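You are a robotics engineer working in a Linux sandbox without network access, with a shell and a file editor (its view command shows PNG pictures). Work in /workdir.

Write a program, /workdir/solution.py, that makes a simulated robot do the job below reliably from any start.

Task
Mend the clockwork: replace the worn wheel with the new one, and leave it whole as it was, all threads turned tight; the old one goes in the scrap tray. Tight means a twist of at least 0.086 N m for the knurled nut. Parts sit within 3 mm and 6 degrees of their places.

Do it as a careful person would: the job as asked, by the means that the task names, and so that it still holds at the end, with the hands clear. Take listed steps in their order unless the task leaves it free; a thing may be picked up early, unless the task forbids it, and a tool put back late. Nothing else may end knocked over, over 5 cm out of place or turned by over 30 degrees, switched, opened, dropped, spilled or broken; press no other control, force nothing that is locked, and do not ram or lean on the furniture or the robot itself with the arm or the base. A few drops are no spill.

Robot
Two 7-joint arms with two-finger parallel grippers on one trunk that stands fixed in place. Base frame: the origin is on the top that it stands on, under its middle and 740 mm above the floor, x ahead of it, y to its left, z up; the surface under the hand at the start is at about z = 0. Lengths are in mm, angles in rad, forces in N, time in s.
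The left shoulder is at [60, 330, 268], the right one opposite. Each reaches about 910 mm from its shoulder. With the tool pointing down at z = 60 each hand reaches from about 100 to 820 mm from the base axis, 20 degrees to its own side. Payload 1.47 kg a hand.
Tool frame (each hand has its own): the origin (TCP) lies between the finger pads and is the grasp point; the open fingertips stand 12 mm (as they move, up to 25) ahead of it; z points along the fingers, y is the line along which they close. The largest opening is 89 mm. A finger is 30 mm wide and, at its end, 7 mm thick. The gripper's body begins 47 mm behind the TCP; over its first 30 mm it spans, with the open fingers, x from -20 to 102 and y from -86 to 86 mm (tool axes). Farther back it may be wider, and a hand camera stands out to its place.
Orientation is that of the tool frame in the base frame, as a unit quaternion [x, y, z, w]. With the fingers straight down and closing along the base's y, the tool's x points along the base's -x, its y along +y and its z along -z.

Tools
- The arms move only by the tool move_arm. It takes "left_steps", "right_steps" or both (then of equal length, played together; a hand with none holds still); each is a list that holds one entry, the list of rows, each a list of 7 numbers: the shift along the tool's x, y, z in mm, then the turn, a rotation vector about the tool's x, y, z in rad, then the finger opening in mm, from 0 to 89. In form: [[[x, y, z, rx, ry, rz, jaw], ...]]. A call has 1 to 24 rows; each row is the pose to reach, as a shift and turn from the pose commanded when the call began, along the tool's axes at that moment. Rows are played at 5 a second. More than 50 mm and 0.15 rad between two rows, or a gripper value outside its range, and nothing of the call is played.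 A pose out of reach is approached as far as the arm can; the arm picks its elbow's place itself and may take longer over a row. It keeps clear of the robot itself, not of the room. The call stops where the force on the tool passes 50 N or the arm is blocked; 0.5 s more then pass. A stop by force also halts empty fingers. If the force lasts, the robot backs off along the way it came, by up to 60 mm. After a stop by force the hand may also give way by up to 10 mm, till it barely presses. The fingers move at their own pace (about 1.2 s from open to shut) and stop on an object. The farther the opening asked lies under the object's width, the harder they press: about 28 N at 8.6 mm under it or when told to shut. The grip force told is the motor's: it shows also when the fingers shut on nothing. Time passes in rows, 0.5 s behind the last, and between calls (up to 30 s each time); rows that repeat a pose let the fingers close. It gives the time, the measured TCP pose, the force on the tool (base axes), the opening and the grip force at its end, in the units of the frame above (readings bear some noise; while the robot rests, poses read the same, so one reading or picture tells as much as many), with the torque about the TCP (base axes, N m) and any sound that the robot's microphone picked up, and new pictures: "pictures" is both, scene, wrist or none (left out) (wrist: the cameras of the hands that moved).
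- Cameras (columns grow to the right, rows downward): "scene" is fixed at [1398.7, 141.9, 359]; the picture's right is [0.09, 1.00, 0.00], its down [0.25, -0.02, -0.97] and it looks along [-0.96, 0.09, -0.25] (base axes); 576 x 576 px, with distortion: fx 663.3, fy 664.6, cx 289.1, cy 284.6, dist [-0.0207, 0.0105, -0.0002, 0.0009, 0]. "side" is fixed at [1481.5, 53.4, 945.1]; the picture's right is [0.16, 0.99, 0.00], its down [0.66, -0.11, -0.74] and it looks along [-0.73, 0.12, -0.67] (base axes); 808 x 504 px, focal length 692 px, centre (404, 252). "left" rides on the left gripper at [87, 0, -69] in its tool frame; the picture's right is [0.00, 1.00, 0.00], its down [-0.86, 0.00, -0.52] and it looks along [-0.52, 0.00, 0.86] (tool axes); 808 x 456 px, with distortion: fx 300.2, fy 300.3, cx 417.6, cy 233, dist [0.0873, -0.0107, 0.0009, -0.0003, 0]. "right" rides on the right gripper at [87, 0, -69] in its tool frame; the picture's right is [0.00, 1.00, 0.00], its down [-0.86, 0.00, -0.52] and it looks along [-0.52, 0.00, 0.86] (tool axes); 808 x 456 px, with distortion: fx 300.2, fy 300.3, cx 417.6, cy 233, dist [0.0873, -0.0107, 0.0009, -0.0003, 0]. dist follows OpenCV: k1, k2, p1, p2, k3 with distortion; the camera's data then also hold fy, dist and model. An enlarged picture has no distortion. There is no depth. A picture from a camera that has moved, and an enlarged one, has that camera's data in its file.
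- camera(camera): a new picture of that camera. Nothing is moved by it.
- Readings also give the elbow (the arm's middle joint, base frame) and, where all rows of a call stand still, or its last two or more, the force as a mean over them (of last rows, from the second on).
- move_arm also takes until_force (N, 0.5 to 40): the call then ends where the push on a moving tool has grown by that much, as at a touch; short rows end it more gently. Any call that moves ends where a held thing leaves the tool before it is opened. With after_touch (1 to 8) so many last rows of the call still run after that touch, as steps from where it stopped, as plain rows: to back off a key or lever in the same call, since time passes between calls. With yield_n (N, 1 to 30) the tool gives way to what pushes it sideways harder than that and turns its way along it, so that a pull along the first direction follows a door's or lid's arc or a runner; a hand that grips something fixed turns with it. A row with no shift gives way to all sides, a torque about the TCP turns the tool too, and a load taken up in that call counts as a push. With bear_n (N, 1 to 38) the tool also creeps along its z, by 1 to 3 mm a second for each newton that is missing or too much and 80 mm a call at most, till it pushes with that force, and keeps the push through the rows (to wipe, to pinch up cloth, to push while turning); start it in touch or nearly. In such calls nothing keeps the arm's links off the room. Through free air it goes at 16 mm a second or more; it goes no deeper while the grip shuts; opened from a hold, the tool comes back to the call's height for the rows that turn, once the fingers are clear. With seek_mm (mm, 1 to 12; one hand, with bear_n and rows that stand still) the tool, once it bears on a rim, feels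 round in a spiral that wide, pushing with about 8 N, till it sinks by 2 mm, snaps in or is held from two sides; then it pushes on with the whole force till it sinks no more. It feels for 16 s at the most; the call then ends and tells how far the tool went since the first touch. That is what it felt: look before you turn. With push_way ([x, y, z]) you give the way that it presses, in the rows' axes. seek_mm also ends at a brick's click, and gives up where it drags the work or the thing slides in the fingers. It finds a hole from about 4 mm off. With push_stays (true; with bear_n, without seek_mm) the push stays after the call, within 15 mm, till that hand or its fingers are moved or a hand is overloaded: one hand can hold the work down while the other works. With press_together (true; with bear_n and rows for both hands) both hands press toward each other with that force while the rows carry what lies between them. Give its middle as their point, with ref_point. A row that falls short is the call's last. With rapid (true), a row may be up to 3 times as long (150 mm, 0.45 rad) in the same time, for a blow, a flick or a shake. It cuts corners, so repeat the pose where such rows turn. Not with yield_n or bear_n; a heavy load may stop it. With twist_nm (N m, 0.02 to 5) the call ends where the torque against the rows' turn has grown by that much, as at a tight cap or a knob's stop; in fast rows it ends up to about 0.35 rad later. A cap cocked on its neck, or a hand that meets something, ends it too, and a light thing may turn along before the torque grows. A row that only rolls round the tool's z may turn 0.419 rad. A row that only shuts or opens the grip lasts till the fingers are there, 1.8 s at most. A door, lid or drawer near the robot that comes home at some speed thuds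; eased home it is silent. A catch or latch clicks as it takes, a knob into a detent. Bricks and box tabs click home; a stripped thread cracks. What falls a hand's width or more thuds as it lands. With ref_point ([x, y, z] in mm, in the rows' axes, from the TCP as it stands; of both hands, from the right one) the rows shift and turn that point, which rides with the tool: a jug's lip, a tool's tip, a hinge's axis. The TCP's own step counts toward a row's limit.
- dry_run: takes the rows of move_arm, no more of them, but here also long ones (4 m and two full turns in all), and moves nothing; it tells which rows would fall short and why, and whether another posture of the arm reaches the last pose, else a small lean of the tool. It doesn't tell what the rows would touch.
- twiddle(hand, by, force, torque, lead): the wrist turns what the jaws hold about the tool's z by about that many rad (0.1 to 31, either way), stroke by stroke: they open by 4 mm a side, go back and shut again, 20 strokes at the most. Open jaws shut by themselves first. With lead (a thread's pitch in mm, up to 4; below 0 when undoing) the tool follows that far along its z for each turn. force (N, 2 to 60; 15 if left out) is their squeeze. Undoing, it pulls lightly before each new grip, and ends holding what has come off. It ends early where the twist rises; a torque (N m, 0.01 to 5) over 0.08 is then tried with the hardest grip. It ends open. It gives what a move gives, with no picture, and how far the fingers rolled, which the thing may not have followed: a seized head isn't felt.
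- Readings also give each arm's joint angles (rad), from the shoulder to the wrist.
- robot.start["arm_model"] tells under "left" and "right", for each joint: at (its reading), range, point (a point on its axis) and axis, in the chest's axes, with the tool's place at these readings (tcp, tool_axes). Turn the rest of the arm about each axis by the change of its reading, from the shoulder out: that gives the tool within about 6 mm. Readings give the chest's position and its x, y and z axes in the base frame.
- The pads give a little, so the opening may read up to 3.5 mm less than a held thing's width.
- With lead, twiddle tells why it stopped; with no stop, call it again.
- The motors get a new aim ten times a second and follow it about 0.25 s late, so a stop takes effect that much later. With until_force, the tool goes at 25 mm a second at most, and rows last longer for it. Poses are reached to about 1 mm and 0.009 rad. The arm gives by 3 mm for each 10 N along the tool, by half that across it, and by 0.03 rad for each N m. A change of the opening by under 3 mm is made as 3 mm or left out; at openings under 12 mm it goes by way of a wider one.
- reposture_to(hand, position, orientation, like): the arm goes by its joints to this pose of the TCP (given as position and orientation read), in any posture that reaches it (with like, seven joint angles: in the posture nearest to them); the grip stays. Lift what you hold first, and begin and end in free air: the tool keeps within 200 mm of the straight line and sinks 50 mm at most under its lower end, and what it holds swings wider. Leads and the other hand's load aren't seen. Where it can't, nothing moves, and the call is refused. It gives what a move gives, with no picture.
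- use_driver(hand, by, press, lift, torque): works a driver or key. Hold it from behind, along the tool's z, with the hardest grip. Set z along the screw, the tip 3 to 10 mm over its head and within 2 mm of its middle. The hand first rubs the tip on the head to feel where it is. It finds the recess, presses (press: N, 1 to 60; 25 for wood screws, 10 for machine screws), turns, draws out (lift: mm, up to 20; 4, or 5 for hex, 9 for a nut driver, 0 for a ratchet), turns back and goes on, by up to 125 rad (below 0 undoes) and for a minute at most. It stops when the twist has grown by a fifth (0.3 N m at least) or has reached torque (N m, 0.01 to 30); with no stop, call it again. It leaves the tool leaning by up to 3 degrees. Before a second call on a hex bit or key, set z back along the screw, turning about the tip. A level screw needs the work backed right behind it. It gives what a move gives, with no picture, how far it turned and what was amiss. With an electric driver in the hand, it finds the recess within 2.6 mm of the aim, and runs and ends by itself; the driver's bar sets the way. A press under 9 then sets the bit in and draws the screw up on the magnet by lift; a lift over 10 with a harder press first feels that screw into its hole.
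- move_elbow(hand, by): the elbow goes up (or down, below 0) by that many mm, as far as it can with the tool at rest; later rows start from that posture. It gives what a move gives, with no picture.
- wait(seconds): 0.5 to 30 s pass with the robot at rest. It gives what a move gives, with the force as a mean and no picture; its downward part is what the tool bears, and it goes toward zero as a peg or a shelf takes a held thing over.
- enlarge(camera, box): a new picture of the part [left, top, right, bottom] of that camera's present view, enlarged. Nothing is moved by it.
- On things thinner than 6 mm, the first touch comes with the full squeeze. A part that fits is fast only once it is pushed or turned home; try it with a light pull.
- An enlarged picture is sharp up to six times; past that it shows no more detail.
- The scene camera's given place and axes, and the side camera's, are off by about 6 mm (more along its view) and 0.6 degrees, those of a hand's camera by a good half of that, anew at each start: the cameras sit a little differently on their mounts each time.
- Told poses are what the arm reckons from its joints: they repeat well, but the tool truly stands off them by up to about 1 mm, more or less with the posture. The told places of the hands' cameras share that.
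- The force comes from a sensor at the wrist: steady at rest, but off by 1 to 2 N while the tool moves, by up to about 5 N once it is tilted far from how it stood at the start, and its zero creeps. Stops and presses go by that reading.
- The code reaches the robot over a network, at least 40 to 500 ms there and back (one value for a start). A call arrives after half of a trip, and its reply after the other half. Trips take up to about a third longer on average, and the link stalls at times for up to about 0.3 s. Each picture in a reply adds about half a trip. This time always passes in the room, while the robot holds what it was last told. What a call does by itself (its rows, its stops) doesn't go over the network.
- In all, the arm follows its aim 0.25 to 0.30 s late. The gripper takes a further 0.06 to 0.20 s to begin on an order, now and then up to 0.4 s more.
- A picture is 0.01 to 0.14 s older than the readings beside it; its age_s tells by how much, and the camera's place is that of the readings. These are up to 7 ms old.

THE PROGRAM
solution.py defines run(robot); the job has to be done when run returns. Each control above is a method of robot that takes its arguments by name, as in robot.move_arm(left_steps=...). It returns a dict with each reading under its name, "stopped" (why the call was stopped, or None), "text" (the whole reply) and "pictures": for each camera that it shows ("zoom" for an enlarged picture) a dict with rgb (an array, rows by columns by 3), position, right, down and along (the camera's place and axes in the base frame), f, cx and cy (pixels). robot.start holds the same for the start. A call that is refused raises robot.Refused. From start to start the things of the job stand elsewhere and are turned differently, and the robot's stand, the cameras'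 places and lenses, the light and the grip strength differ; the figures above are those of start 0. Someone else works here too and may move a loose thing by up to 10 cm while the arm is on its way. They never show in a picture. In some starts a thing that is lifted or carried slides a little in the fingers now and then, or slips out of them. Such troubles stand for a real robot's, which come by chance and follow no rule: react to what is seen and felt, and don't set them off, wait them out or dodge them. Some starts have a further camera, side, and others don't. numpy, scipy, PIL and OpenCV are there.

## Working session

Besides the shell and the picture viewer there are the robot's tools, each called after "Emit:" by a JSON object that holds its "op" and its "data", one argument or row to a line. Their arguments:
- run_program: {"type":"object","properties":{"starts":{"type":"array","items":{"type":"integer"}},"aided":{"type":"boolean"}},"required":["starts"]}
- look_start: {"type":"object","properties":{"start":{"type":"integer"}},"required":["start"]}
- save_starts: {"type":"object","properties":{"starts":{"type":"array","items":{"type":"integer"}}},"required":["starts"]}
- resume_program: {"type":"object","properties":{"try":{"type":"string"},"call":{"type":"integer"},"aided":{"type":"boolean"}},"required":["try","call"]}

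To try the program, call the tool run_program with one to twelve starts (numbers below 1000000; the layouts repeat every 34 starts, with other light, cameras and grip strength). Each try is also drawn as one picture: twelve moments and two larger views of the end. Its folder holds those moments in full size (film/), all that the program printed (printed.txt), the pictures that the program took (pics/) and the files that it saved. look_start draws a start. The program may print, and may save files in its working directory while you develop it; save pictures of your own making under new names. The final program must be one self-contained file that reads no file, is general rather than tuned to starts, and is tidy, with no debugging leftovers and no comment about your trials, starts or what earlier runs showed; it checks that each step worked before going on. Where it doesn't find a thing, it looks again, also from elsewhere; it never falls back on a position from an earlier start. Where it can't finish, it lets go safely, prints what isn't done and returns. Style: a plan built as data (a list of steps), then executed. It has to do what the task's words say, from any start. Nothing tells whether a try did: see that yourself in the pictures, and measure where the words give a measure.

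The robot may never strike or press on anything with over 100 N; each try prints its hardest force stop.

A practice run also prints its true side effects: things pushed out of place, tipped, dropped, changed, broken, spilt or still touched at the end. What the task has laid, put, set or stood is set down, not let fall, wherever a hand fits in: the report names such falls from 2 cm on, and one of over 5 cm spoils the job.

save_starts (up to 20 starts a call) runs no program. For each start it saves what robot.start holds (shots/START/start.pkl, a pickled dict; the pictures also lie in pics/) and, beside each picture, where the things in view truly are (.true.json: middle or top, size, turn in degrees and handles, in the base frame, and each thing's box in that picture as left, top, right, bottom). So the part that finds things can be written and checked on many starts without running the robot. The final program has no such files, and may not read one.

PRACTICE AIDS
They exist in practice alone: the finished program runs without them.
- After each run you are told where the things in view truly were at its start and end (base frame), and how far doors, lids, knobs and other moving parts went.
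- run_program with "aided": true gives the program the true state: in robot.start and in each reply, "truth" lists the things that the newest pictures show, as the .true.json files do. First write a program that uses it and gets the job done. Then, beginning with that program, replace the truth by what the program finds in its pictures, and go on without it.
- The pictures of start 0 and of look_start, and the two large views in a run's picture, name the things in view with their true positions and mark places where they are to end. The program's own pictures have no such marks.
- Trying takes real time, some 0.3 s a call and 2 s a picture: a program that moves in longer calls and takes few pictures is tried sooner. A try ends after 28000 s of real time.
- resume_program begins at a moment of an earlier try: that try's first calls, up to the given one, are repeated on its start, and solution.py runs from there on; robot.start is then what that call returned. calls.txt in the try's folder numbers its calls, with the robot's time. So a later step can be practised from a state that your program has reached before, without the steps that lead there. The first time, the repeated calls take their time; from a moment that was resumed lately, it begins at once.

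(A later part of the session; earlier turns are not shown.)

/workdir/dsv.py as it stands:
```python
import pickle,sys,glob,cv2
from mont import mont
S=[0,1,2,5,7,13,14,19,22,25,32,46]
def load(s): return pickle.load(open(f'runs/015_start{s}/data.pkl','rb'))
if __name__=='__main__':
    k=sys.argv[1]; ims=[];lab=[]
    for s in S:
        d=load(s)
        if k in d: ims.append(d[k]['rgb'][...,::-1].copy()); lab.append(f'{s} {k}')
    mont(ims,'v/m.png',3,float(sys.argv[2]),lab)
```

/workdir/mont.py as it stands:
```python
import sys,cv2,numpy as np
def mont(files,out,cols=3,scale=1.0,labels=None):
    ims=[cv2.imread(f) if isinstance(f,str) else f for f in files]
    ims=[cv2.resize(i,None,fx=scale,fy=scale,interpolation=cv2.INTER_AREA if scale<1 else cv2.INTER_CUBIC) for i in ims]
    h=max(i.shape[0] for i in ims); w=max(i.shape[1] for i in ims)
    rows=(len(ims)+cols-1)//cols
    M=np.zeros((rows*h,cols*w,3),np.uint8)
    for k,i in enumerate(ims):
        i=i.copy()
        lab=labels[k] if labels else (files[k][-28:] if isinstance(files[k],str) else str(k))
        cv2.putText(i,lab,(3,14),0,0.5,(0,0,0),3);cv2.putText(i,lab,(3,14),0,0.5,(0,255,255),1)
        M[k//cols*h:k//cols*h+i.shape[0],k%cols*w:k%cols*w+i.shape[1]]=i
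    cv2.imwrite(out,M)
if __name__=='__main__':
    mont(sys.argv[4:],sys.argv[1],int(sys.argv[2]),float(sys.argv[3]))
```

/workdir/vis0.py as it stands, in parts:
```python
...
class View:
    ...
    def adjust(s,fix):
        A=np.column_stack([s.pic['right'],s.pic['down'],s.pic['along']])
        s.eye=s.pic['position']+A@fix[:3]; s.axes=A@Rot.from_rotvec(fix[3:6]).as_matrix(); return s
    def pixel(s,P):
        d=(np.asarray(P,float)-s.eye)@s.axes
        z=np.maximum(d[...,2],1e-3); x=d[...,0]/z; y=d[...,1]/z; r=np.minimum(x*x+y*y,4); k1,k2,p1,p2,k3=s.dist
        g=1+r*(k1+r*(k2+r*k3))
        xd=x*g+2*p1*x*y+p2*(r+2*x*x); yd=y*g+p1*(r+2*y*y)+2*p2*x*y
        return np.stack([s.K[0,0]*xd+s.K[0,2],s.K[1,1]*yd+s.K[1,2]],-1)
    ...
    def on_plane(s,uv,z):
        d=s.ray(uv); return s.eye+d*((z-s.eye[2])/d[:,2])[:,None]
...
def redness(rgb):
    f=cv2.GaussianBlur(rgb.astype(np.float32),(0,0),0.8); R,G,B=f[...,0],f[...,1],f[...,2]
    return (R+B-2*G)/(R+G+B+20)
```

View /workdir/v/m.png

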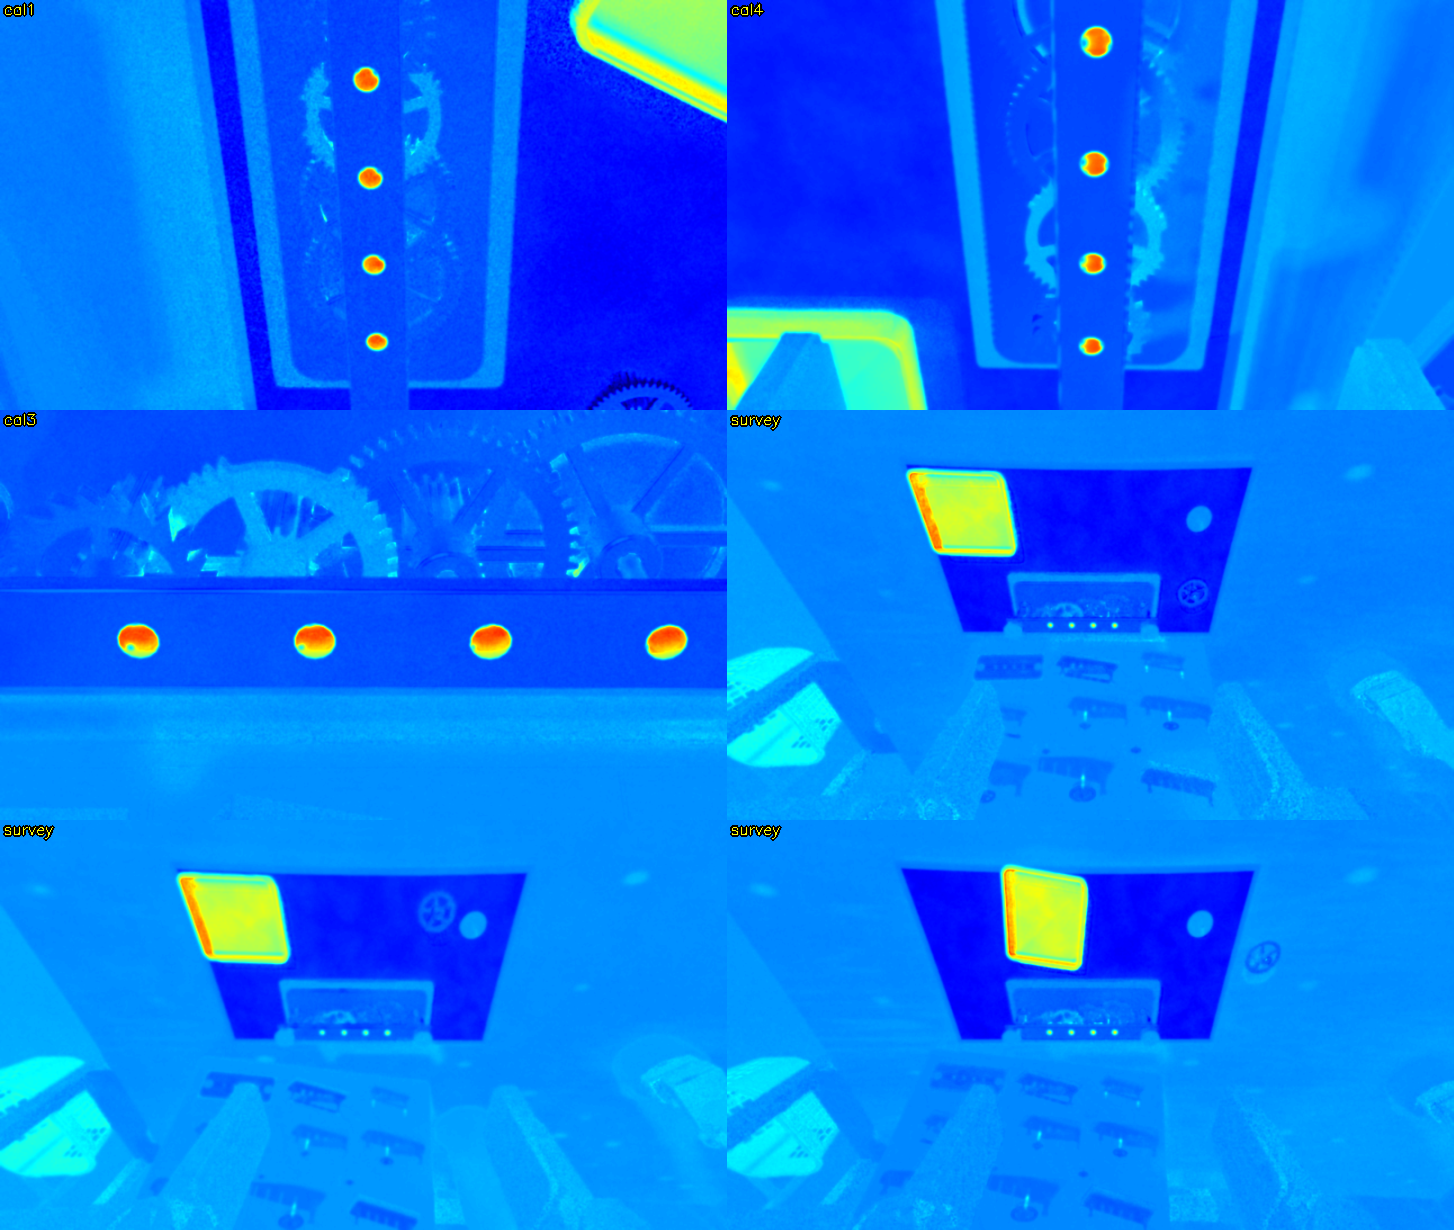

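```bash
cd /workdir; cat >> vis0.py <<'E'
ARB=np.array([-45,-8.7,24,54.])
def red_dots(view,z):
    """pixel centres of crimson dots about a jewel's size on plane z"""
    m=(redness(view.rgb)>0.15).astype(np.uint8); out=[]
    for c in cv2.findContours(m,cv2.RETR_EXTERNAL,cv2.CHAIN_APPROX_NONE)[0]:
        if not 4<=len(c)<=400: continue
        hull=cv2.convexHull(c); P=view.on_plane(hull[:,0],z)[:,:2].astype(np.float32)
        size=2*cv2.minEnclosingCircle(P)[1]
        if not 2.5<size<11: continue
        M=cv2.moments(hull)
        if M['m00']<1: continue
        out.append((M['m10']/M['m00'],M['m01']/M['m00']))
    return np.array(out).reshape(-1,2)
def find_jewels(view,z,tol=1.8):
    uv=red_dots(view,z)
    if len(uv)<4: return None
    P=view.on_plane(uv,z)[:,:2]; best=None
    for i in range(len(P)):
        for j in range(len(P)):
            d=P[j]-P[i]; L=np.hypot(*d)
            if abs(L-99)>6: continue
            want=P[i]+np.outer((ARB-ARB[0])/(ARB[3]-ARB[0]),d)
            D=np.linalg.norm(want[:,None]-P[None],axis=2); e=D.min(1).max()
            if e<tol and (best is None or e<best[0]): best=(e,D.argmin(1))
    return None if best is None else uv[best[1]]
E
python3 - <<'E'
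from dsv import *
from vis0 import *
np.set_printoptions(precision=2,suppress=True,linewidth=200)
for s in S:
    d=load(s); ck=[t for t in d['survey']['truth'] if t['name']=='clockwork'][0]['centre']
    obs=[]
    for k in ['survey']+['cal%d'%i for i in range(6)]:
        v=View(d[k]); j=find_jewels(v,90.5)
        if j is None: print('miss',s,k); continue
        if k!='survey': obs.append((v,j))
    def res(x):
        u=np.array([np.cos(x[8]),np.sin(x[8])]); a=ARB+np.r_[x[10:13],-x[10:13].sum()]
        W=x[6:8]+np.outer(a,u)
        return np.concatenate([(v.adjust(x[:6]).on_plane(j,x[9])[:,:2]-W).ravel() for v,j in obs]+[x[:3]/10,x[3:6]/0.02])
    r=least_squares(res,np.r_[np.zeros(6),ck[:2],np.pi/4,90.5,0,0,0],x_scale='jac')
    x=r.x; e=r.fun[:-6].reshape(-1,4,2)
    print(s,'fix',x[:3],np.degrees(x[3:6]),'c',x[6:8]-ck[:2],'yaw %.2f z %.2f'%(np.degrees(x[8]),x[9]),x[10:13],'rms %.2f'%np.sqrt((e**2).mean()),np.abs(e.mean(1)).max().round(2))
E
```

```text
miss 0 survey
miss 0 cal0
miss 0 cal1
miss 0 cal2
miss 0 cal3
miss 0 cal4
miss 0 cal5<stdin>:17: RuntimeWarning: Mean of empty slice.
numpy/_core/_methods.py:144: RuntimeWarning: invalid value encountered in scalar divide
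  ret = ret.dtype.type(ret / rcount)
Traceback (most recent call last):
  File "<stdin>", line 17, in <module>
ValueError: zero-size array to reduction operation maximum which has no identity
```

```bash
cd /workdir; python3 - <<'E'
from dsv import *
from vis0 import *
np.set_printoptions(precision=2,suppress=True,linewidth=200)
for s in (0,1,7):
    d=load(s); ck=[t for t in d['survey']['truth'] if t['name']=='clockwork'][0]['centre']
    for k in ['survey']+['cal%d'%i for i in range(6)]:
        v=View(d[k]); uv=red_dots(v,90.5); P=v.on_plane(uv,90.5)[:,:2]-ck[:2]
        Q=P@np.array([[.7071,-.7071],[.7071,.7071]]); Q=Q[abs(Q[:,1])<10]; Q=Q[np.argsort(Q[:,0])]
        print(s,k,len(uv),Q.T.tolist().__repr__() if 0 else Q.T.ravel())
E
```

```text
0 survey 4 [-47.6  -18.26  11.35  41.08   3.93   3.86   3.73   3.65]
0 cal0 4 [-47.49 -17.96  11.59  41.12   4.36   4.38   4.46   4.53]
0 cal1 5 [-49.54 -20.04   9.44  38.99  -2.27  -2.17  -2.16  -2.14]
0 cal2 4 [-48.86 -19.65   9.61  38.87  -1.83  -1.71  -1.61  -1.58]
0 cal3 4 [-46.42 -17.11  12.17  41.42   4.1    4.16   4.18   4.26]
0 cal4 4 [-40.5  -11.3   17.95  47.13   1.11   1.17   1.22   1.3 ]
0 cal5 4 [-40.2  -10.67  18.82  48.32   1.58   1.68   1.7    1.8 ]
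1 survey 3 [-48.24 -18.5   11.4   -3.12  -3.61  -3.71]
1 cal0 4 [-48.62 -18.39  11.83  42.03  -2.91  -2.86  -2.81  -2.76]
1 cal1 4 [-42.61 -12.47  17.71  47.95  -1.54  -1.52  -1.44  -1.41]
1 cal2 4 [-42.43 -12.18  18.08  48.39  -1.78  -1.72  -1.63  -1.55]
1 cal3 4 [-49.33 -18.98  11.37  41.71  -2.3   -2.23  -2.21  -2.12]
1 cal4 4 [-49.86 -19.55  10.69  40.82   3.8    3.89   3.96   4.02]
1 cal5 4 [-50.51 -20.34   9.85  39.86   3.53   3.58   3.65   3.62]
7 survey 6 [-46.05 -15.44  14.39  44.25   0.98   0.53   0.32  -0.35]
7 cal0 4 [-45.83 -15.66  14.49  44.58   0.45   0.21  -0.04  -0.29]
7 cal1 4 [-45.19 -15.01  15.13  45.32   0.03  -0.16  -0.33  -0.56]
7 cal2 4 [-45.39 -15.08  15.28  45.52   0.18  -0.02  -0.13  -0.3 ]
7 cal3 4 [-46.01 -15.6   14.76  45.01   0.77   0.47   0.19  -0.09]
7 cal4 4 [-45.56 -15.23  15.11  45.38   1.05   0.89   0.74   0.53]
7 cal5 4 [-45.43 -15.25  14.96  45.15   1.4    1.24   1.02   0.84]
```

```bash
cd /workdir; sed -i 's/^ARB=.*/ARB=np.array([-45,-15,15,45.])/; s/abs(L-99)>6/abs(L-90)>6/' vis0.py; cat > t1.py <<'E'
from dsv import *
from vis0 import *
import pickle
np.set_printoptions(precision=2,suppress=True,linewidth=200)
FIX={}
for s in S:
    d=load(s); ck=[t for t in d['survey']['truth'] if t['name']=='clockwork'][0]['centre']
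    obs=[]
    for k in ['survey']+['cal%d'%i for i in range(6)]:
        v=View(d[k]); j=find_jewels(v,90.5)
        if j is None: print('miss',s,k); continue
        P=v.on_plane(j,90.5)
        if P[0,0]>P[3,0]: j=j[::-1]
        if k!='survey': obs.append((v,j))
    def res(x):
        u=np.array([np.cos(x[8]),np.sin(x[8])]); a=ARB*x[10]
        W=x[6:8]+np.outer(a,u)
        return np.concatenate([(v.adjust(x[:6]).on_plane(j,x[9])[:,:2]-W).ravel() for v,j in obs]+[x[:3]/20,x[3:6]/0.04,[(x[10]-1)*1000]])
    r=least_squares(res,np.r_[np.zeros(6),ck[:2],np.pi/4,90.5,1],x_scale='jac')
    x=r.x; e=r.fun[:-7].reshape(-1,4,2); FIX[s]=x
    print(s,'fix',x[:3],np.degrees(x[3:6]),'c',x[6:8]-ck[:2],'yaw %.2f z %.2f'%(np.degrees(x[8]),x[9]),x[10],'rms %.2f'%np.sqrt((e**2).mean()),np.abs(e.mean(1)).max().round(2))
pickle.dump(FIX,open('v/fix.pkl','wb'))
E
python3 t1.py
```

```text
0 fix [-1.3  -5.61 -3.54] [-0.07 -0.09 -0.12] c [-0.56 -0.8 ] yaw 45.20 z 87.29 0.9999857573912588 rms 0.09 0.16
miss 1 survey
1 fix [-2.78  3.94  1.53] [-0.14  0.    0.28] c [-1.46  0.14] yaw 44.84 z 92.98 0.9999849779323058 rms 0.16 0.24
2 fix [-1.42  1.02 -0.2 ] [-0.26  0.05  0.27] c [0.24 0.29] yaw 44.69 z 96.77 0.9999788427581203 rms 0.09 0.15
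5 fix [ 2.3  -3.28 -1.28] [-0.38  0.2   0.26] c [ 0.19 -0.23] yaw 44.90 z 91.58 0.999986662769254 rms 0.10 0.15
7 fix [-0.03  1.08  0.4 ] [ 0.11 -0.14 -0.24] c [-0.22  0.27] yaw 44.78 z 91.80 1.0000076720918347 rms 0.04 0.06
miss 13 survey
13 fix [0.75 2.77 0.96] [0.02 0.22 0.3 ] c [-0.27  0.34] yaw 44.84 z 87.68 0.9999947954124604 rms 0.06 0.09
14 fix [-2.5   0.77 -3.23] [-0.22  0.16 -0.23] c [ 0.8  -0.69] yaw 45.18 z 94.62 1.0000056055765454 rms 0.14 0.23
19 fix [-0.41 -0.54  1.28] [ 0.    0.44 -0.01] c [0.14 0.53] yaw 45.02 z 89.55 0.999987389248272 rms 0.14 0.21
22 fix [-1.96 -4.06 -3.08] [0.08 0.13 0.07] c [-0.07  0.51] yaw 44.92 z 89.99 0.999983456913104 rms 0.10 0.18
25 fix [1.93 1.96 1.22] [ 0.1  -0.22  0.35] c [-0.51  0.75] yaw 45.01 z 92.84 0.9999872626204702 rms 0.15 0.26
32 fix [2.73 1.6  0.58] [ 0.31 -0.19  0.65] c [0.18 0.1 ] yaw 44.71 z 91.04 0.9999900718737074 rms 0.09 0.14
46 fix [-0.14 -0.21  0.38] [-0.09 -0.07  0.2 ] c [-0.15 -0.11] yaw 44.74 z 89.60 0.9999910342407557 rms 0.08 0.16
```

```bash
cd /workdir; ls runs/009_start4 runs/007_start4 runs/010_start4 runs/011_start4| grep -v '^$' | tr '\n' ' '; cd runs/009_start4; python3 ../../mont.py ../../v/m.png 3 0.75 s_b0.png s_top.png s_top1.png s_top2.png s_top3.png s_e0.png s_e1.png s_e2.png s_w1.png s_w2.png s_n1.png s_n2.png s_n3.png ../007_start4/s_n3.png
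```

```text
runs/007_start4: calls.txt film film.png out.pkl pics printed.txt s_n3.png s_sc2.png solution.py runs/009_start4: calls.txt film film.png out.pkl pics printed.txt s_b0.png s_b1.png s_e0.png s_e1.png s_e2.png s_n1.png s_n2.png s_n3.png s_n4.png s_top.png s_top1.png s_top2.png s_top3.png s_w1.png s_w2.png solution.py runs/010_start4: calls.txt film film.png pics printed.txt solution.py runs/011_start4: calls.txt film film.png out.pkl pics printed.txt s_b1.png s_b2.png solution.py 
```

View /workdir/v/m.png

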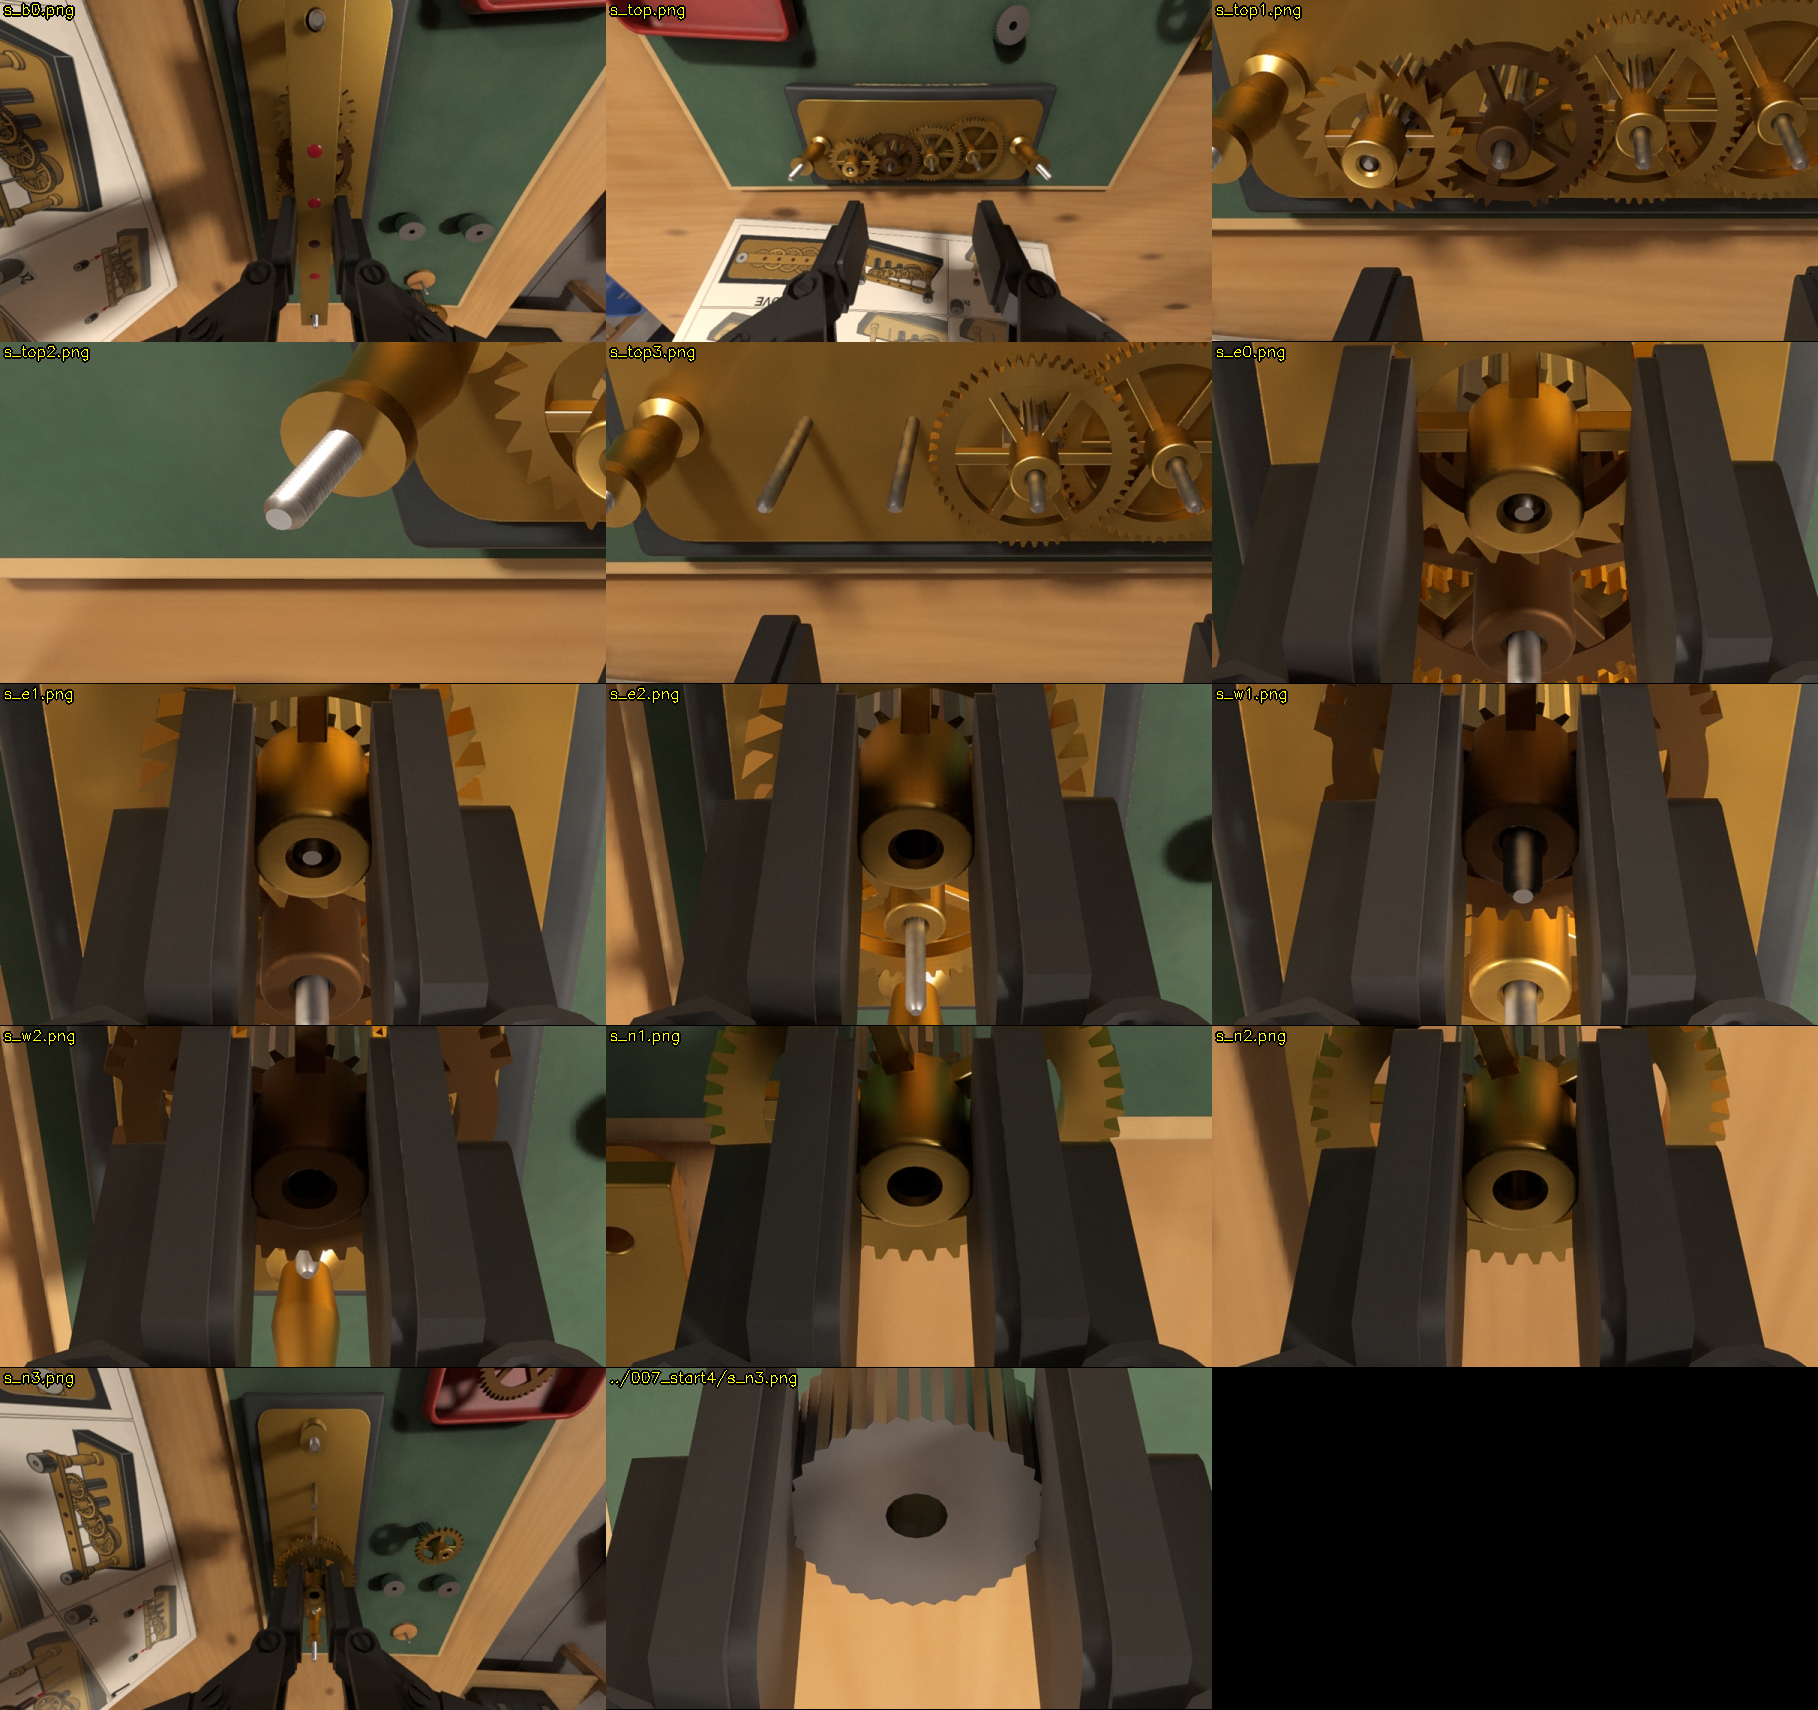

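```bash
cd /workdir; cat > t2.py <<'E'
from dsv import *
from vis0 import *
import pickle
np.set_printoptions(precision=2,suppress=True,linewidth=200)
FIX={}
for s in S:
    d=load(s); ck=[t for t in d['survey']['truth'] if t['name']=='clockwork'][0]['centre']
    obs=[]
    for k in ['cal%d'%i for i in range(6)]:
        v=View(d[k]); j=find_jewels(v,90.5); P=v.on_plane(j,90.5)
        if P[0,0]>P[3,0]: j=j[::-1]
        obs.append((v,j))
    def solve(obs):
        def res(x):
            u=np.array([np.cos(x[8]),np.sin(x[8])]); W=x[6:8]+np.outer(ARB,u)
            return np.concatenate([(v.adjust(x[:6]).on_plane(j,90.5)[:,:2]-W).ravel() for v,j in obs]+[x[:3]/30,x[3:6]/0.05])
        return least_squares(res,np.r_[np.zeros(6),ck[:2],np.pi/4],x_scale='jac')
    r=solve(obs); x=r.x; FIX[s]=x
    y=solve([obs[i] for i in (0,1,2,3,4)]).x
    print(s,'fix',x[:3],np.degrees(x[3:6]),'c',x[6:8]-ck[:2],'yaw %.2f'%(np.degrees(x[8])),'d5',(y-x)[[0,1,2,6,7]],np.degrees(y-x)[3:6])
pickle.dump(FIX,open('v/fix.pkl','wb'))
E
python3 t2.py; cat >> vis0.py <<'E'
def flat_clock(view,x,z,hu,hv,res,c=(0,0)):
    u=np.array([np.cos(x[8]),np.sin(x[8])]); v=np.array([-u[1],u[0]])
    U,V=np.meshgrid(c[0]+np.arange(-hu,hu+res/2,res),c[1]-np.arange(-hv,hv+res/2,res))
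    P=np.dstack([x[6]+U*u[0]+V*v[0],x[7]+U*u[1]+V*v[1],np.full_like(U,z)])
    uv=view.pixel(P).astype(np.float32)
    return cv2.remap(view.rgb,uv[...,0],uv[...,1],cv2.INTER_LINEAR)
E
python3 - <<'E'
from dsv import *
from vis0 import *
import pickle
FIX=pickle.load(open('v/fix.pkl','rb'))
ims=[];lab=[]
for s,k in ((1,'calfull3'),(7,'calfull2'),(22,'calfull3'),(22,'survey')):
    d=load(s); x=FIX[s]; im=flat_clock(View(d[k],x[:6]),x,36,130,65,0.25)[...,::-1].copy()
    for a in range(-130,131,10): cv2.line(im,(int((a+130)*4),255),(int((a+130)*4),265),(255,255,255))
    for a in range(-60,61,10): cv2.line(im,(515,int((a+65)*4)),(525,int((a+65)*4)),(255,255,255))
    ims.append(im); lab.append(k)
mont(ims,'v/m.png',2,0.9,lab)
E
```

```text
0 fix [-1.31 -3.95 -6.29] [-0.07 -0.09 -0.12] c [-0.56 -0.79] yaw 45.20 d5 [ 0.09 -0.21  0.04 -0.   -0.04] [-0.06 -0.02  0.2 ]
1 fix [-2.78  2.66  3.65] [-0.14  0.    0.28] c [-1.47  0.13] yaw 44.84 d5 [-0.45  0.76 -0.3   0.1   0.08] [ 0.25  0.15 -0.62]
2 fix [-1.42 -2.25  5.16] [-0.26  0.05  0.27] c [0.24 0.3 ] yaw 44.68 d5 [-0.12  0.01 -0.17  0.05 -0.03] [0.01 0.04 0.03]
5 fix [ 2.31 -3.85 -0.37] [-0.38  0.2   0.27] c [ 0.19 -0.23] yaw 44.89 d5 [-0.12  0.17 -0.08  0.02  0.02] [ 0.06  0.03 -0.15]
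7 fix [-0.03  0.41  1.52] [ 0.11 -0.14 -0.24] c [-0.22  0.27] yaw 44.79 d5 [ 0.06 -0.02  0.08 -0.02  0.01] [-0.01 -0.02  0.  ]
13 fix [ 0.77  4.21 -1.45] [0.02 0.22 0.31] c [-0.28  0.35] yaw 44.83 d5 [-0.19  0.27 -0.15  0.05  0.02] [ 0.09  0.06 -0.2 ]
14 fix [-2.53 -1.37  0.29] [-0.22  0.17 -0.25] c [ 0.8  -0.69] yaw 45.21 d5 [-0.16  0.44 -0.02  0.02  0.1 ] [ 0.14  0.04 -0.41]
19 fix [-0.42 -0.05  0.47] [ 0.    0.44 -0.02] c [0.14 0.53] yaw 45.02 d5 [ 0.17 -0.45  0.02  0.01 -0.1 ] [-0.15 -0.04  0.44]
22 fix [-1.97 -3.8  -3.52] [0.08 0.14 0.07] c [-0.06  0.51] yaw 44.92 d5 [-0.29  0.22 -0.31  0.09 -0.01] [ 0.08  0.09 -0.14]
25 fix [1.95 0.75 3.23] [ 0.1  -0.23  0.37] c [-0.52  0.75] yaw 44.99 d5 [-0.53  0.67 -0.46  0.13  0.06] [ 0.24  0.17 -0.56]
32 fix [2.76 1.31 1.05] [ 0.31 -0.2   0.67] c [0.18 0.1 ] yaw 44.68 d5 [ 0.02 -0.12 -0.03  0.01 -0.04] [-0.04 -0.    0.14]
46 fix [-0.14  0.25 -0.38] [-0.09 -0.08  0.21] c [-0.15 -0.1 ] yaw 44.73 d5 [ 0.09 -0.12  0.07 -0.02 -0.01] [-0.04 -0.03  0.11]
```

View /workdir/v/m.png

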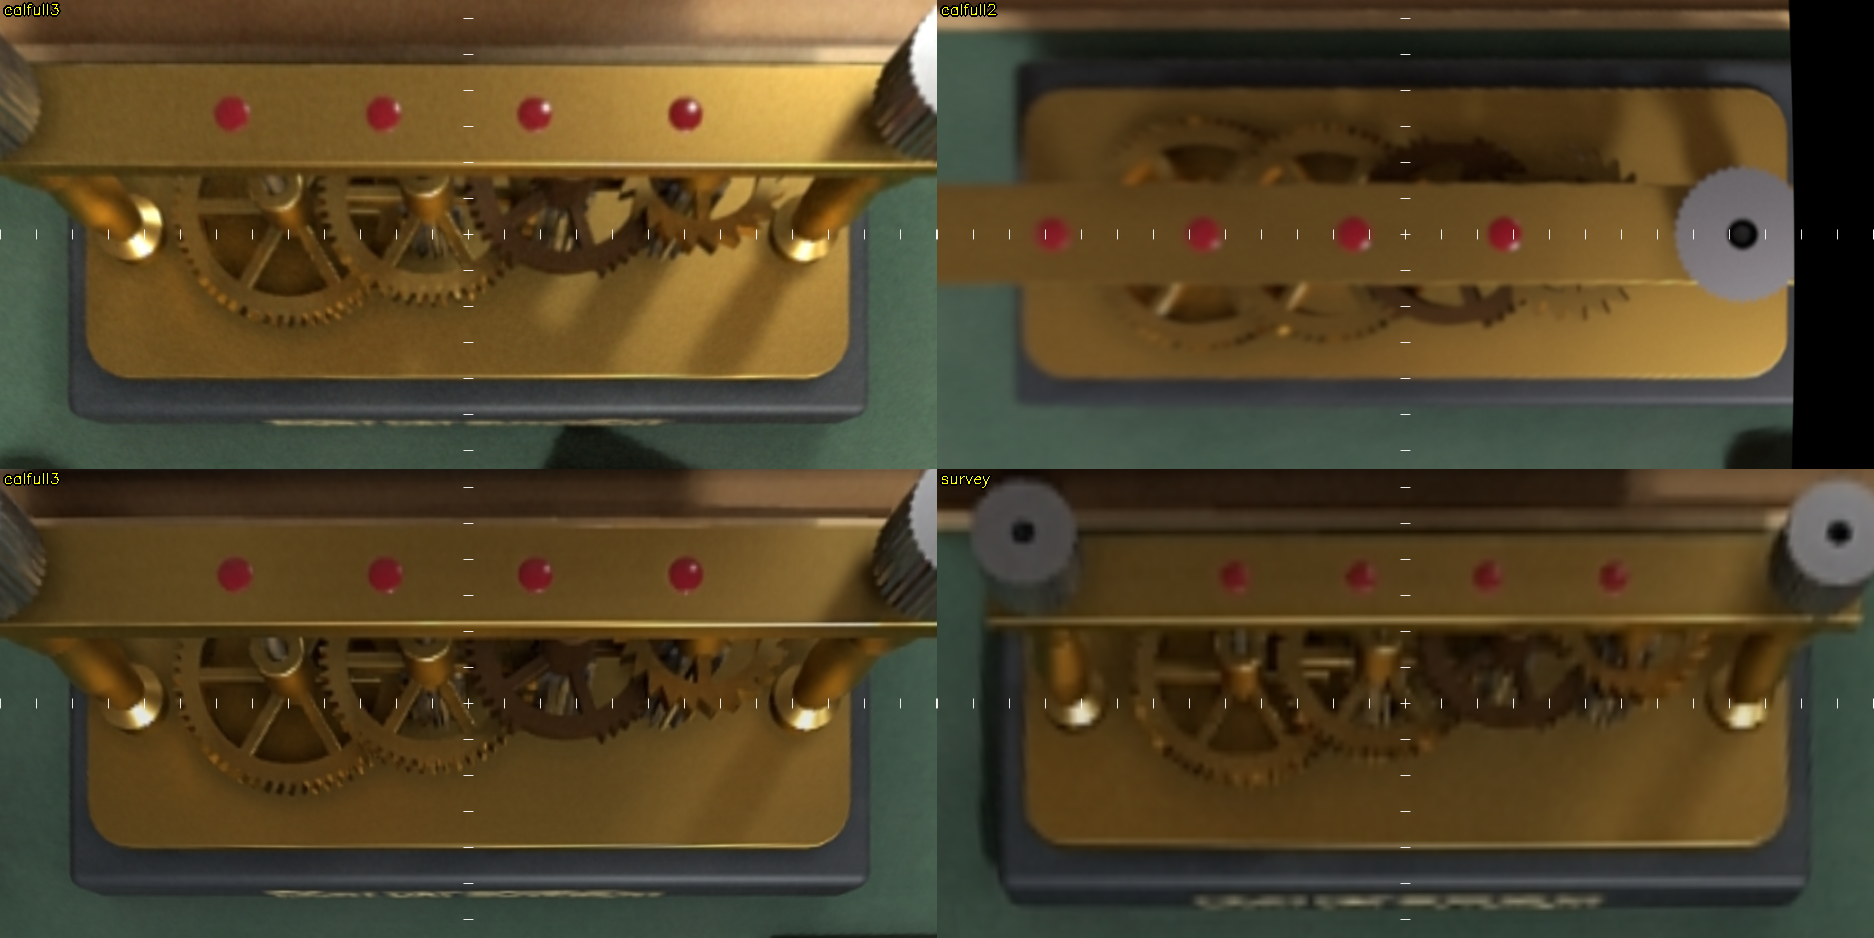

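```bash
cd /workdir; grep -h -o 'stop [^N].*' runs/0*/printed.txt | cut -c1-260 | sed 's/[0-9.-]\+/#/g' | sort | uniq -c | sort -rn | head; sed -n '/^def run/,$p' runs/012_start4/solution.py | head -70; sed -n '/^def run/,$p' runs/009_start4/solution.py | head -70; tail -5 runs/012_start4/calls.txt | cut -c1-300
```

```text
     19 stop stopped in row # (left hand): the force on the tool changed by as much as was asked; the commanded pose now lies on the row's line, as far along as the tool got
      2 stop stopped in row # (left hand): the held thing left the tool; the commanded pose is now the measured one
      2 stop stopped in row # (left hand): the arm was blocked (upper arm on something outside); the commanded pose is now the measured one
      1 stop stopped in row # (left hand): the torque grew by the amount asked; the commanded pose is now the measured one
def run(robot):
    np.set_printoptions(precision=3,suppress=True,linewidth=200)
    A=Arm(robot); A.jaw=20
    n=A.p.copy(); y=yaw_of(A.R)
    ts=[]
    for k in range(6):
        A.take(robot.wait(seconds=0.5)); ts.append(A.t[2])
    print(ts, A.r['text'][:300])
    A.go(jaw=33); A.go(n,down(45),turn=.4); 
    print([A.take(robot.wait(seconds=0.5))['left_wrist_torque'][2] for k in range(6)])
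    A.go(jaw=20)
    y=45
    for k in range(14):
        y-=2 if k<6 else 5
        r=A.go(n,down(y),hold=2); t=truth(robot.camera(camera='side'),'knurled nut')[0]
        print(y,round(yaw_of(A.R),1),A.t,A.r['left_finger_force'],t['yaw'],t['centre'],[l for l in r['text'].split('\n') if 'sound' in l or 'hear' in l or 'crack' in l])
    A.go(jaw=0)
    for k in range(12):
        y-=8
        r=A.go(n,down(y),hold=2); t=truth(robot.camera(camera='side'),'knurled nut')[0]
        print(y,round(yaw_of(A.R),1),A.t,A.r['left_finger_force'],t['yaw'],t['centre'],[l for l in r['text'].split('\n') if 'sound' in l or 'hear' in l or 'crack' in l])
    print(r['text'], r.keys())
    A.go(jaw=40); A.go(A.cp+60*Z)
def run(robot):
    np.set_printoptions(precision=2,suppress=True,linewidth=200)
    A=Arm(robot); A.jaw=20
    A.go(R=down(45))
    setdown(A,-70,-90,39,36); show(robot,'knurled nut')
    unscrew(A,W(92,0,0))
    setdown(A,-70,-150,39,36); show(robot,'knurled nut')
    # bridge
    A.go(W(0,0,160),jaw=34); A.go(W(0,0,108),hold=1); A.go(jaw=15); A.st('bridge grip'); shot(robot,'b0')
    r=A.go(W(0,0,135),step=3,until_force=6); A.st('bridge up')
    if r['stopped']: return
    pass; shot(robot,'b1',W(0,0,90),60,'scene')
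    setdown(A,-320,-80,29,36,160); show(robot,'movement bridge')
    A.go(W(0,0,160),down(-45),jaw=60); shot(robot,'top'); shot(robot,'top1',W(20,0,80),120);  shot(robot,'top2',W(92,0,90),68)
    # escape
    A.go(W(54,0,160),down(45),jaw=24); A.go(W(54,0,98.5),hold=1); shot(robot,'e0',W(54,0,80),80); A.go(jaw=7); A.st('esc grip');  shot(robot,'e1',W(54,0,80),80)
    for k in range(5):
        A.go(A.cp+11*Z,step=3); A.st('up')
    shot(robot,'e2',A.p-18*Z,80); show(robot,'escape wheel','worn wheel')
    setdown(A,0,-110,74.5,24); show(robot,'escape wheel')
    A.go(W(24,0,160),down(45),jaw=24); A.go(W(24,0,91.5),hold=1); A.go(jaw=7); A.st('worn grip');  shot(robot,'w1',W(24,0,75),80)
    for k in range(5):
        A.go(A.cp+11*Z,step=3); A.st('up')
    shot(robot,'w2',A.p-18*Z,80); show(robot,'six spoke wheel','worn wheel')
    setdown(A,130,-120,71.5,24); show(robot,'worn wheel','scrap tray')
    A.go(W(0,0,160),down(-45),jaw=60); shot(robot,'top3',W(20,0,80),120)
    A.go([489.5,24,160],down(45),jaw=24); A.go([489.5,24,67.5],hold=1); A.go(jaw=7); A.st('new grip');  shot(robot,'n1',A.p-18*Z,80)
    A.go(A.cp*[1,1,0]+160*Z); shot(robot,'n2',A.p-18*Z,80); A.go(W(24,0,160)); A.go(W(24,0,145)); shot(robot,'n3');  shot(robot,'n4',W(24,0,90),48,'scene')
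413 691.9 s camera
414 693.3 s move_arm
415 693.5 s camera
416 694.8 s move_arm
417 695.9 s move_arm
```

```bash
cd /workdir; sed -n '/^def unscrew/,/^def run/p' runs/009_start4/solution.py | head -70;  sed -n '/^def yaw_of/,$p' runs/011_start4/solution.py | head -90; cat runs/012_start4/printed.txt | cut -c1-250 | tail -32
```

```text
def unscrew(A,n):
    z=119; Y=np.linspace(-125,45,9)
    A.go(n+160*Z,down(45),jaw=33); A.go(n+z*Z,hold=1)
    for s in range(20):
        P=[(n+z*Z,down(45),20)]*(s>0)+[(n+z*Z,down(45),33)]+[(n+z*Z,down(y),33) for y in Y[::-1][1:]]+[(n+z*Z,down(Y[0]),20)]
        P+=[(n+(z+0.378*k/8)*Z,down(y),20) for k,y in enumerate(Y)][1:]; z+=0.378
        play(A,P); A.st('turned')
        if s>=9:
            r=A.go(n+(z+6)*Z,step=1,until_force=2); A.st('pull')
            if not r['stopped']: break
def run(robot):
def yaw_of(R): return np.degrees(np.arctan2(R[1,0],R[0,0]))
def rerr(A,R): return np.degrees(Rot.from_matrix(A.R@R.T).as_rotvec())
c=np.array([534.3,244.3,0.]); u=np.array([.7071,.7071,0]); v=np.array([-.7071,.7071,0]); Z=np.array([0,0,1.])
def W(a,b,z): return c+a*u+b*v+z*Z
def show(robot,*names):
    r=robot.camera(camera='side')
    for n in names: print('   ',[(t['name'],t.get('centre'),t['yaw'],t.get('tilt')) for t in truth(r,n)])
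def setdown(A,a,b,zt,open_w,safe=165):
    A.go([*A.cp[:2],safe]); A.go(W(a,b,safe)); A.go(W(a,b,zt+4)); A.go(W(a,b,zt-4),step=1,until_force=2); A.st('set')
    A.go(jaw=open_w); A.go(W(a,b,safe))
def unscrew(A,n):
    z=119; Y=np.linspace(-125,45,9)
    A.go(n+160*Z,down(45),jaw=33); A.go(n+z*Z,hold=1)
    for s in range(20):
        P=[(n+z*Z,down(45),20)]*(s>0)+[(n+z*Z,down(45),33)]+[(n+z*Z,down(y),33) for y in Y[::-1][1:]]+[(n+z*Z,down(Y[0]),20)]
        P+=[(n+(z+0.378*k/8)*Z,down(y),20) for k,y in enumerate(Y)][1:]; z+=0.378
        play(A,P); A.st('turned')
        if s>=9:
            r=A.go(n+(z+6)*Z,step=1,until_force=2); A.st('pull')
            if not r['stopped']: break
def run(robot):
    np.set_printoptions(precision=2,suppress=True,linewidth=200)
    A=Arm(robot); A.jaw=7
    A.go(jaw=24); A.go(A.cp*[1,1,0]+160*Z,down(45)); show(robot,'new wheel')
    A.go([612.5,166.1,160]); A.go([612.5,166.1,74.5],hold=1); A.go(jaw=4); A.st('grip'); A.go([612.5,166.1,165]); 
    A.go([572.6,282,165]); A.go([572.6,282,151],hold=1); A.go([572.6,282,95],step=3,until_force=4); A.st('esc'); show(robot,'escape wheel','new wheel')
    if A.p[2]>101: return
    A.go(jaw=24); A.go(A.cp*[1,1,0]+160*Z)
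    A.go([364.1,-37.5,160],jaw=34); A.go([364.1,-37.5,33.7],hold=1); A.go(jaw=10); A.st('bridge'); A.go([364.1,-37.5,150]); shot(robot,'b1'); show(robot,'movement bridge')
    A.go([534.3,244.8,150]); A.go([534.3,244.8,132],hold=1); A.go([534.3,244.8,104],step=2,until_force=5); A.st('bridge on');  show(robot,'movement bridge'); shot(robot,'b2')
    if A.p[2]>111: return
    A.go(jaw=34); A.go(A.cp*[1,1,0]+160*Z); show(robot,'movement bridge')
    A.go([548.6,130.9,160]); A.go([548.6,130.9,41],hold=1); A.go(jaw=20); A.go([548.6,130.9,160]); 
    n=np.array([468.6,178.9,0]); A.go(n+160*Z); A.go(n+130*Z,hold=1); A.go(n+118*Z,step=1,until_force=3); A.st('nut on'); show(robot,'knurled nut')
    z=A.p[2]-0.6; Y=np.linspace(45,-125,9)
    for s in range(16):
        r=play(A,[(n+(z-0.378*k/8)*Z,down(y),20) for k,y in enumerate(Y)],twist_nm=0.1); A.st('turn %d yaw %.0f'%(s,yaw_of(A.R))); show(robot,'knurled nut'); z-=0.378
        if r['stopped']: print(r['text']); break
        play(A,[(n+z*Z,down(Y[-1]),33)]+[(n+z*Z,down(y),33) for y in Y[::-1][1:]]+[(n+z*Z,down(45),20)])
-31 -30.7 [-0.05  0.09  0.08] 26.9 97.0 [469.0, 180.0, 98.0] []
-39 -38.6 [0.07 0.02 0.04] 27.5 97.0 [469.0, 180.0, 98.0] []
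-47 -46.7 [ 0.03  0.05 -0.02] 26.8 97.0 [469.0, 179.0, 98.0] []
-55 -54.8 [ 0.06 -0.01  0.06] 26.0 97.0 [469.0, 179.0, 98.0] []
-63 -62.9 [-0.01  0.09  0.12] 26.5 97.0 [469.0, 179.0, 98.0] []
-71 -70.8 [0.   0.06 0.12] 26.5 97.0 [469.0, 179.0, 98.0] []
-79 -78.6 [-0.03 -0.01  0.17] 27.2 96.0 [469.0, 180.0, 98.0] []
-87 -86.8 [ 0.05 -0.04  0.05] 26.7 96.0 [469.0, 180.0, 98.0] []
-95 -94.8 [ 0.07 -0.07  0.06] 26.4 96.0 [469.0, 180.0, 98.0] []
-103 -102.8 [-0.03 -0.02  0.05] 26.7 96.0 [469.0, 180.0, 98.0] []
clock: 693.3
left_position: [468.7, 179.3, 118.1]
left_orientation: [-0.624, 0.782, -0.001, -0.001]
left_contact_force: [-0.3, -0.3, -0.1]
left_mean force: [0.14, -0.22, -0.29]
left_wrist_torque: [-0.03, -0.02, 0.05]
left_width: 23.5
left_finger_force: 26.7
left_joint angles: [0.141, 0.049, 0.213, 2.328, -0.014, 0.766, -1.431]
left_elbow: [123.0, 309.9, 558.0]
right_position: [399.7, -330.1, 360.2]
right_orientation: [0.0, 1.0, -0.001, 0.001]
right_contact_force: [0.1, 0.2, 0.3]
right_mean force: [-0.04, 0.17, 0.3]
right_wrist_torque: [-0.02, 0.02, 0.01]
right_width: 88.9
right_finger_force: 0.0
right_joint angles: [0.284, -0.476, -0.211, 2.103, -0.098, 1.504, -3.04]
right_elbow: [-21.9, -364.8, 552.0]
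left joints allow a turn about the tool's z of: [1.571, -4.363]
chest position: [0.1, 0.1, 268.0]
chest axes: [[1.0, 0.0, 0.0], [0.0, 1.0, 0.0], [0.0, 0.0, 1.0]] dict_keys(['stopped', 'text', 'clock', 'left_position', 'left_orientation', 'left_contact_force', 'left_mean force', 'left_wrist_torque', 'left_width', 'left_finger_force', 'left_joint a
```

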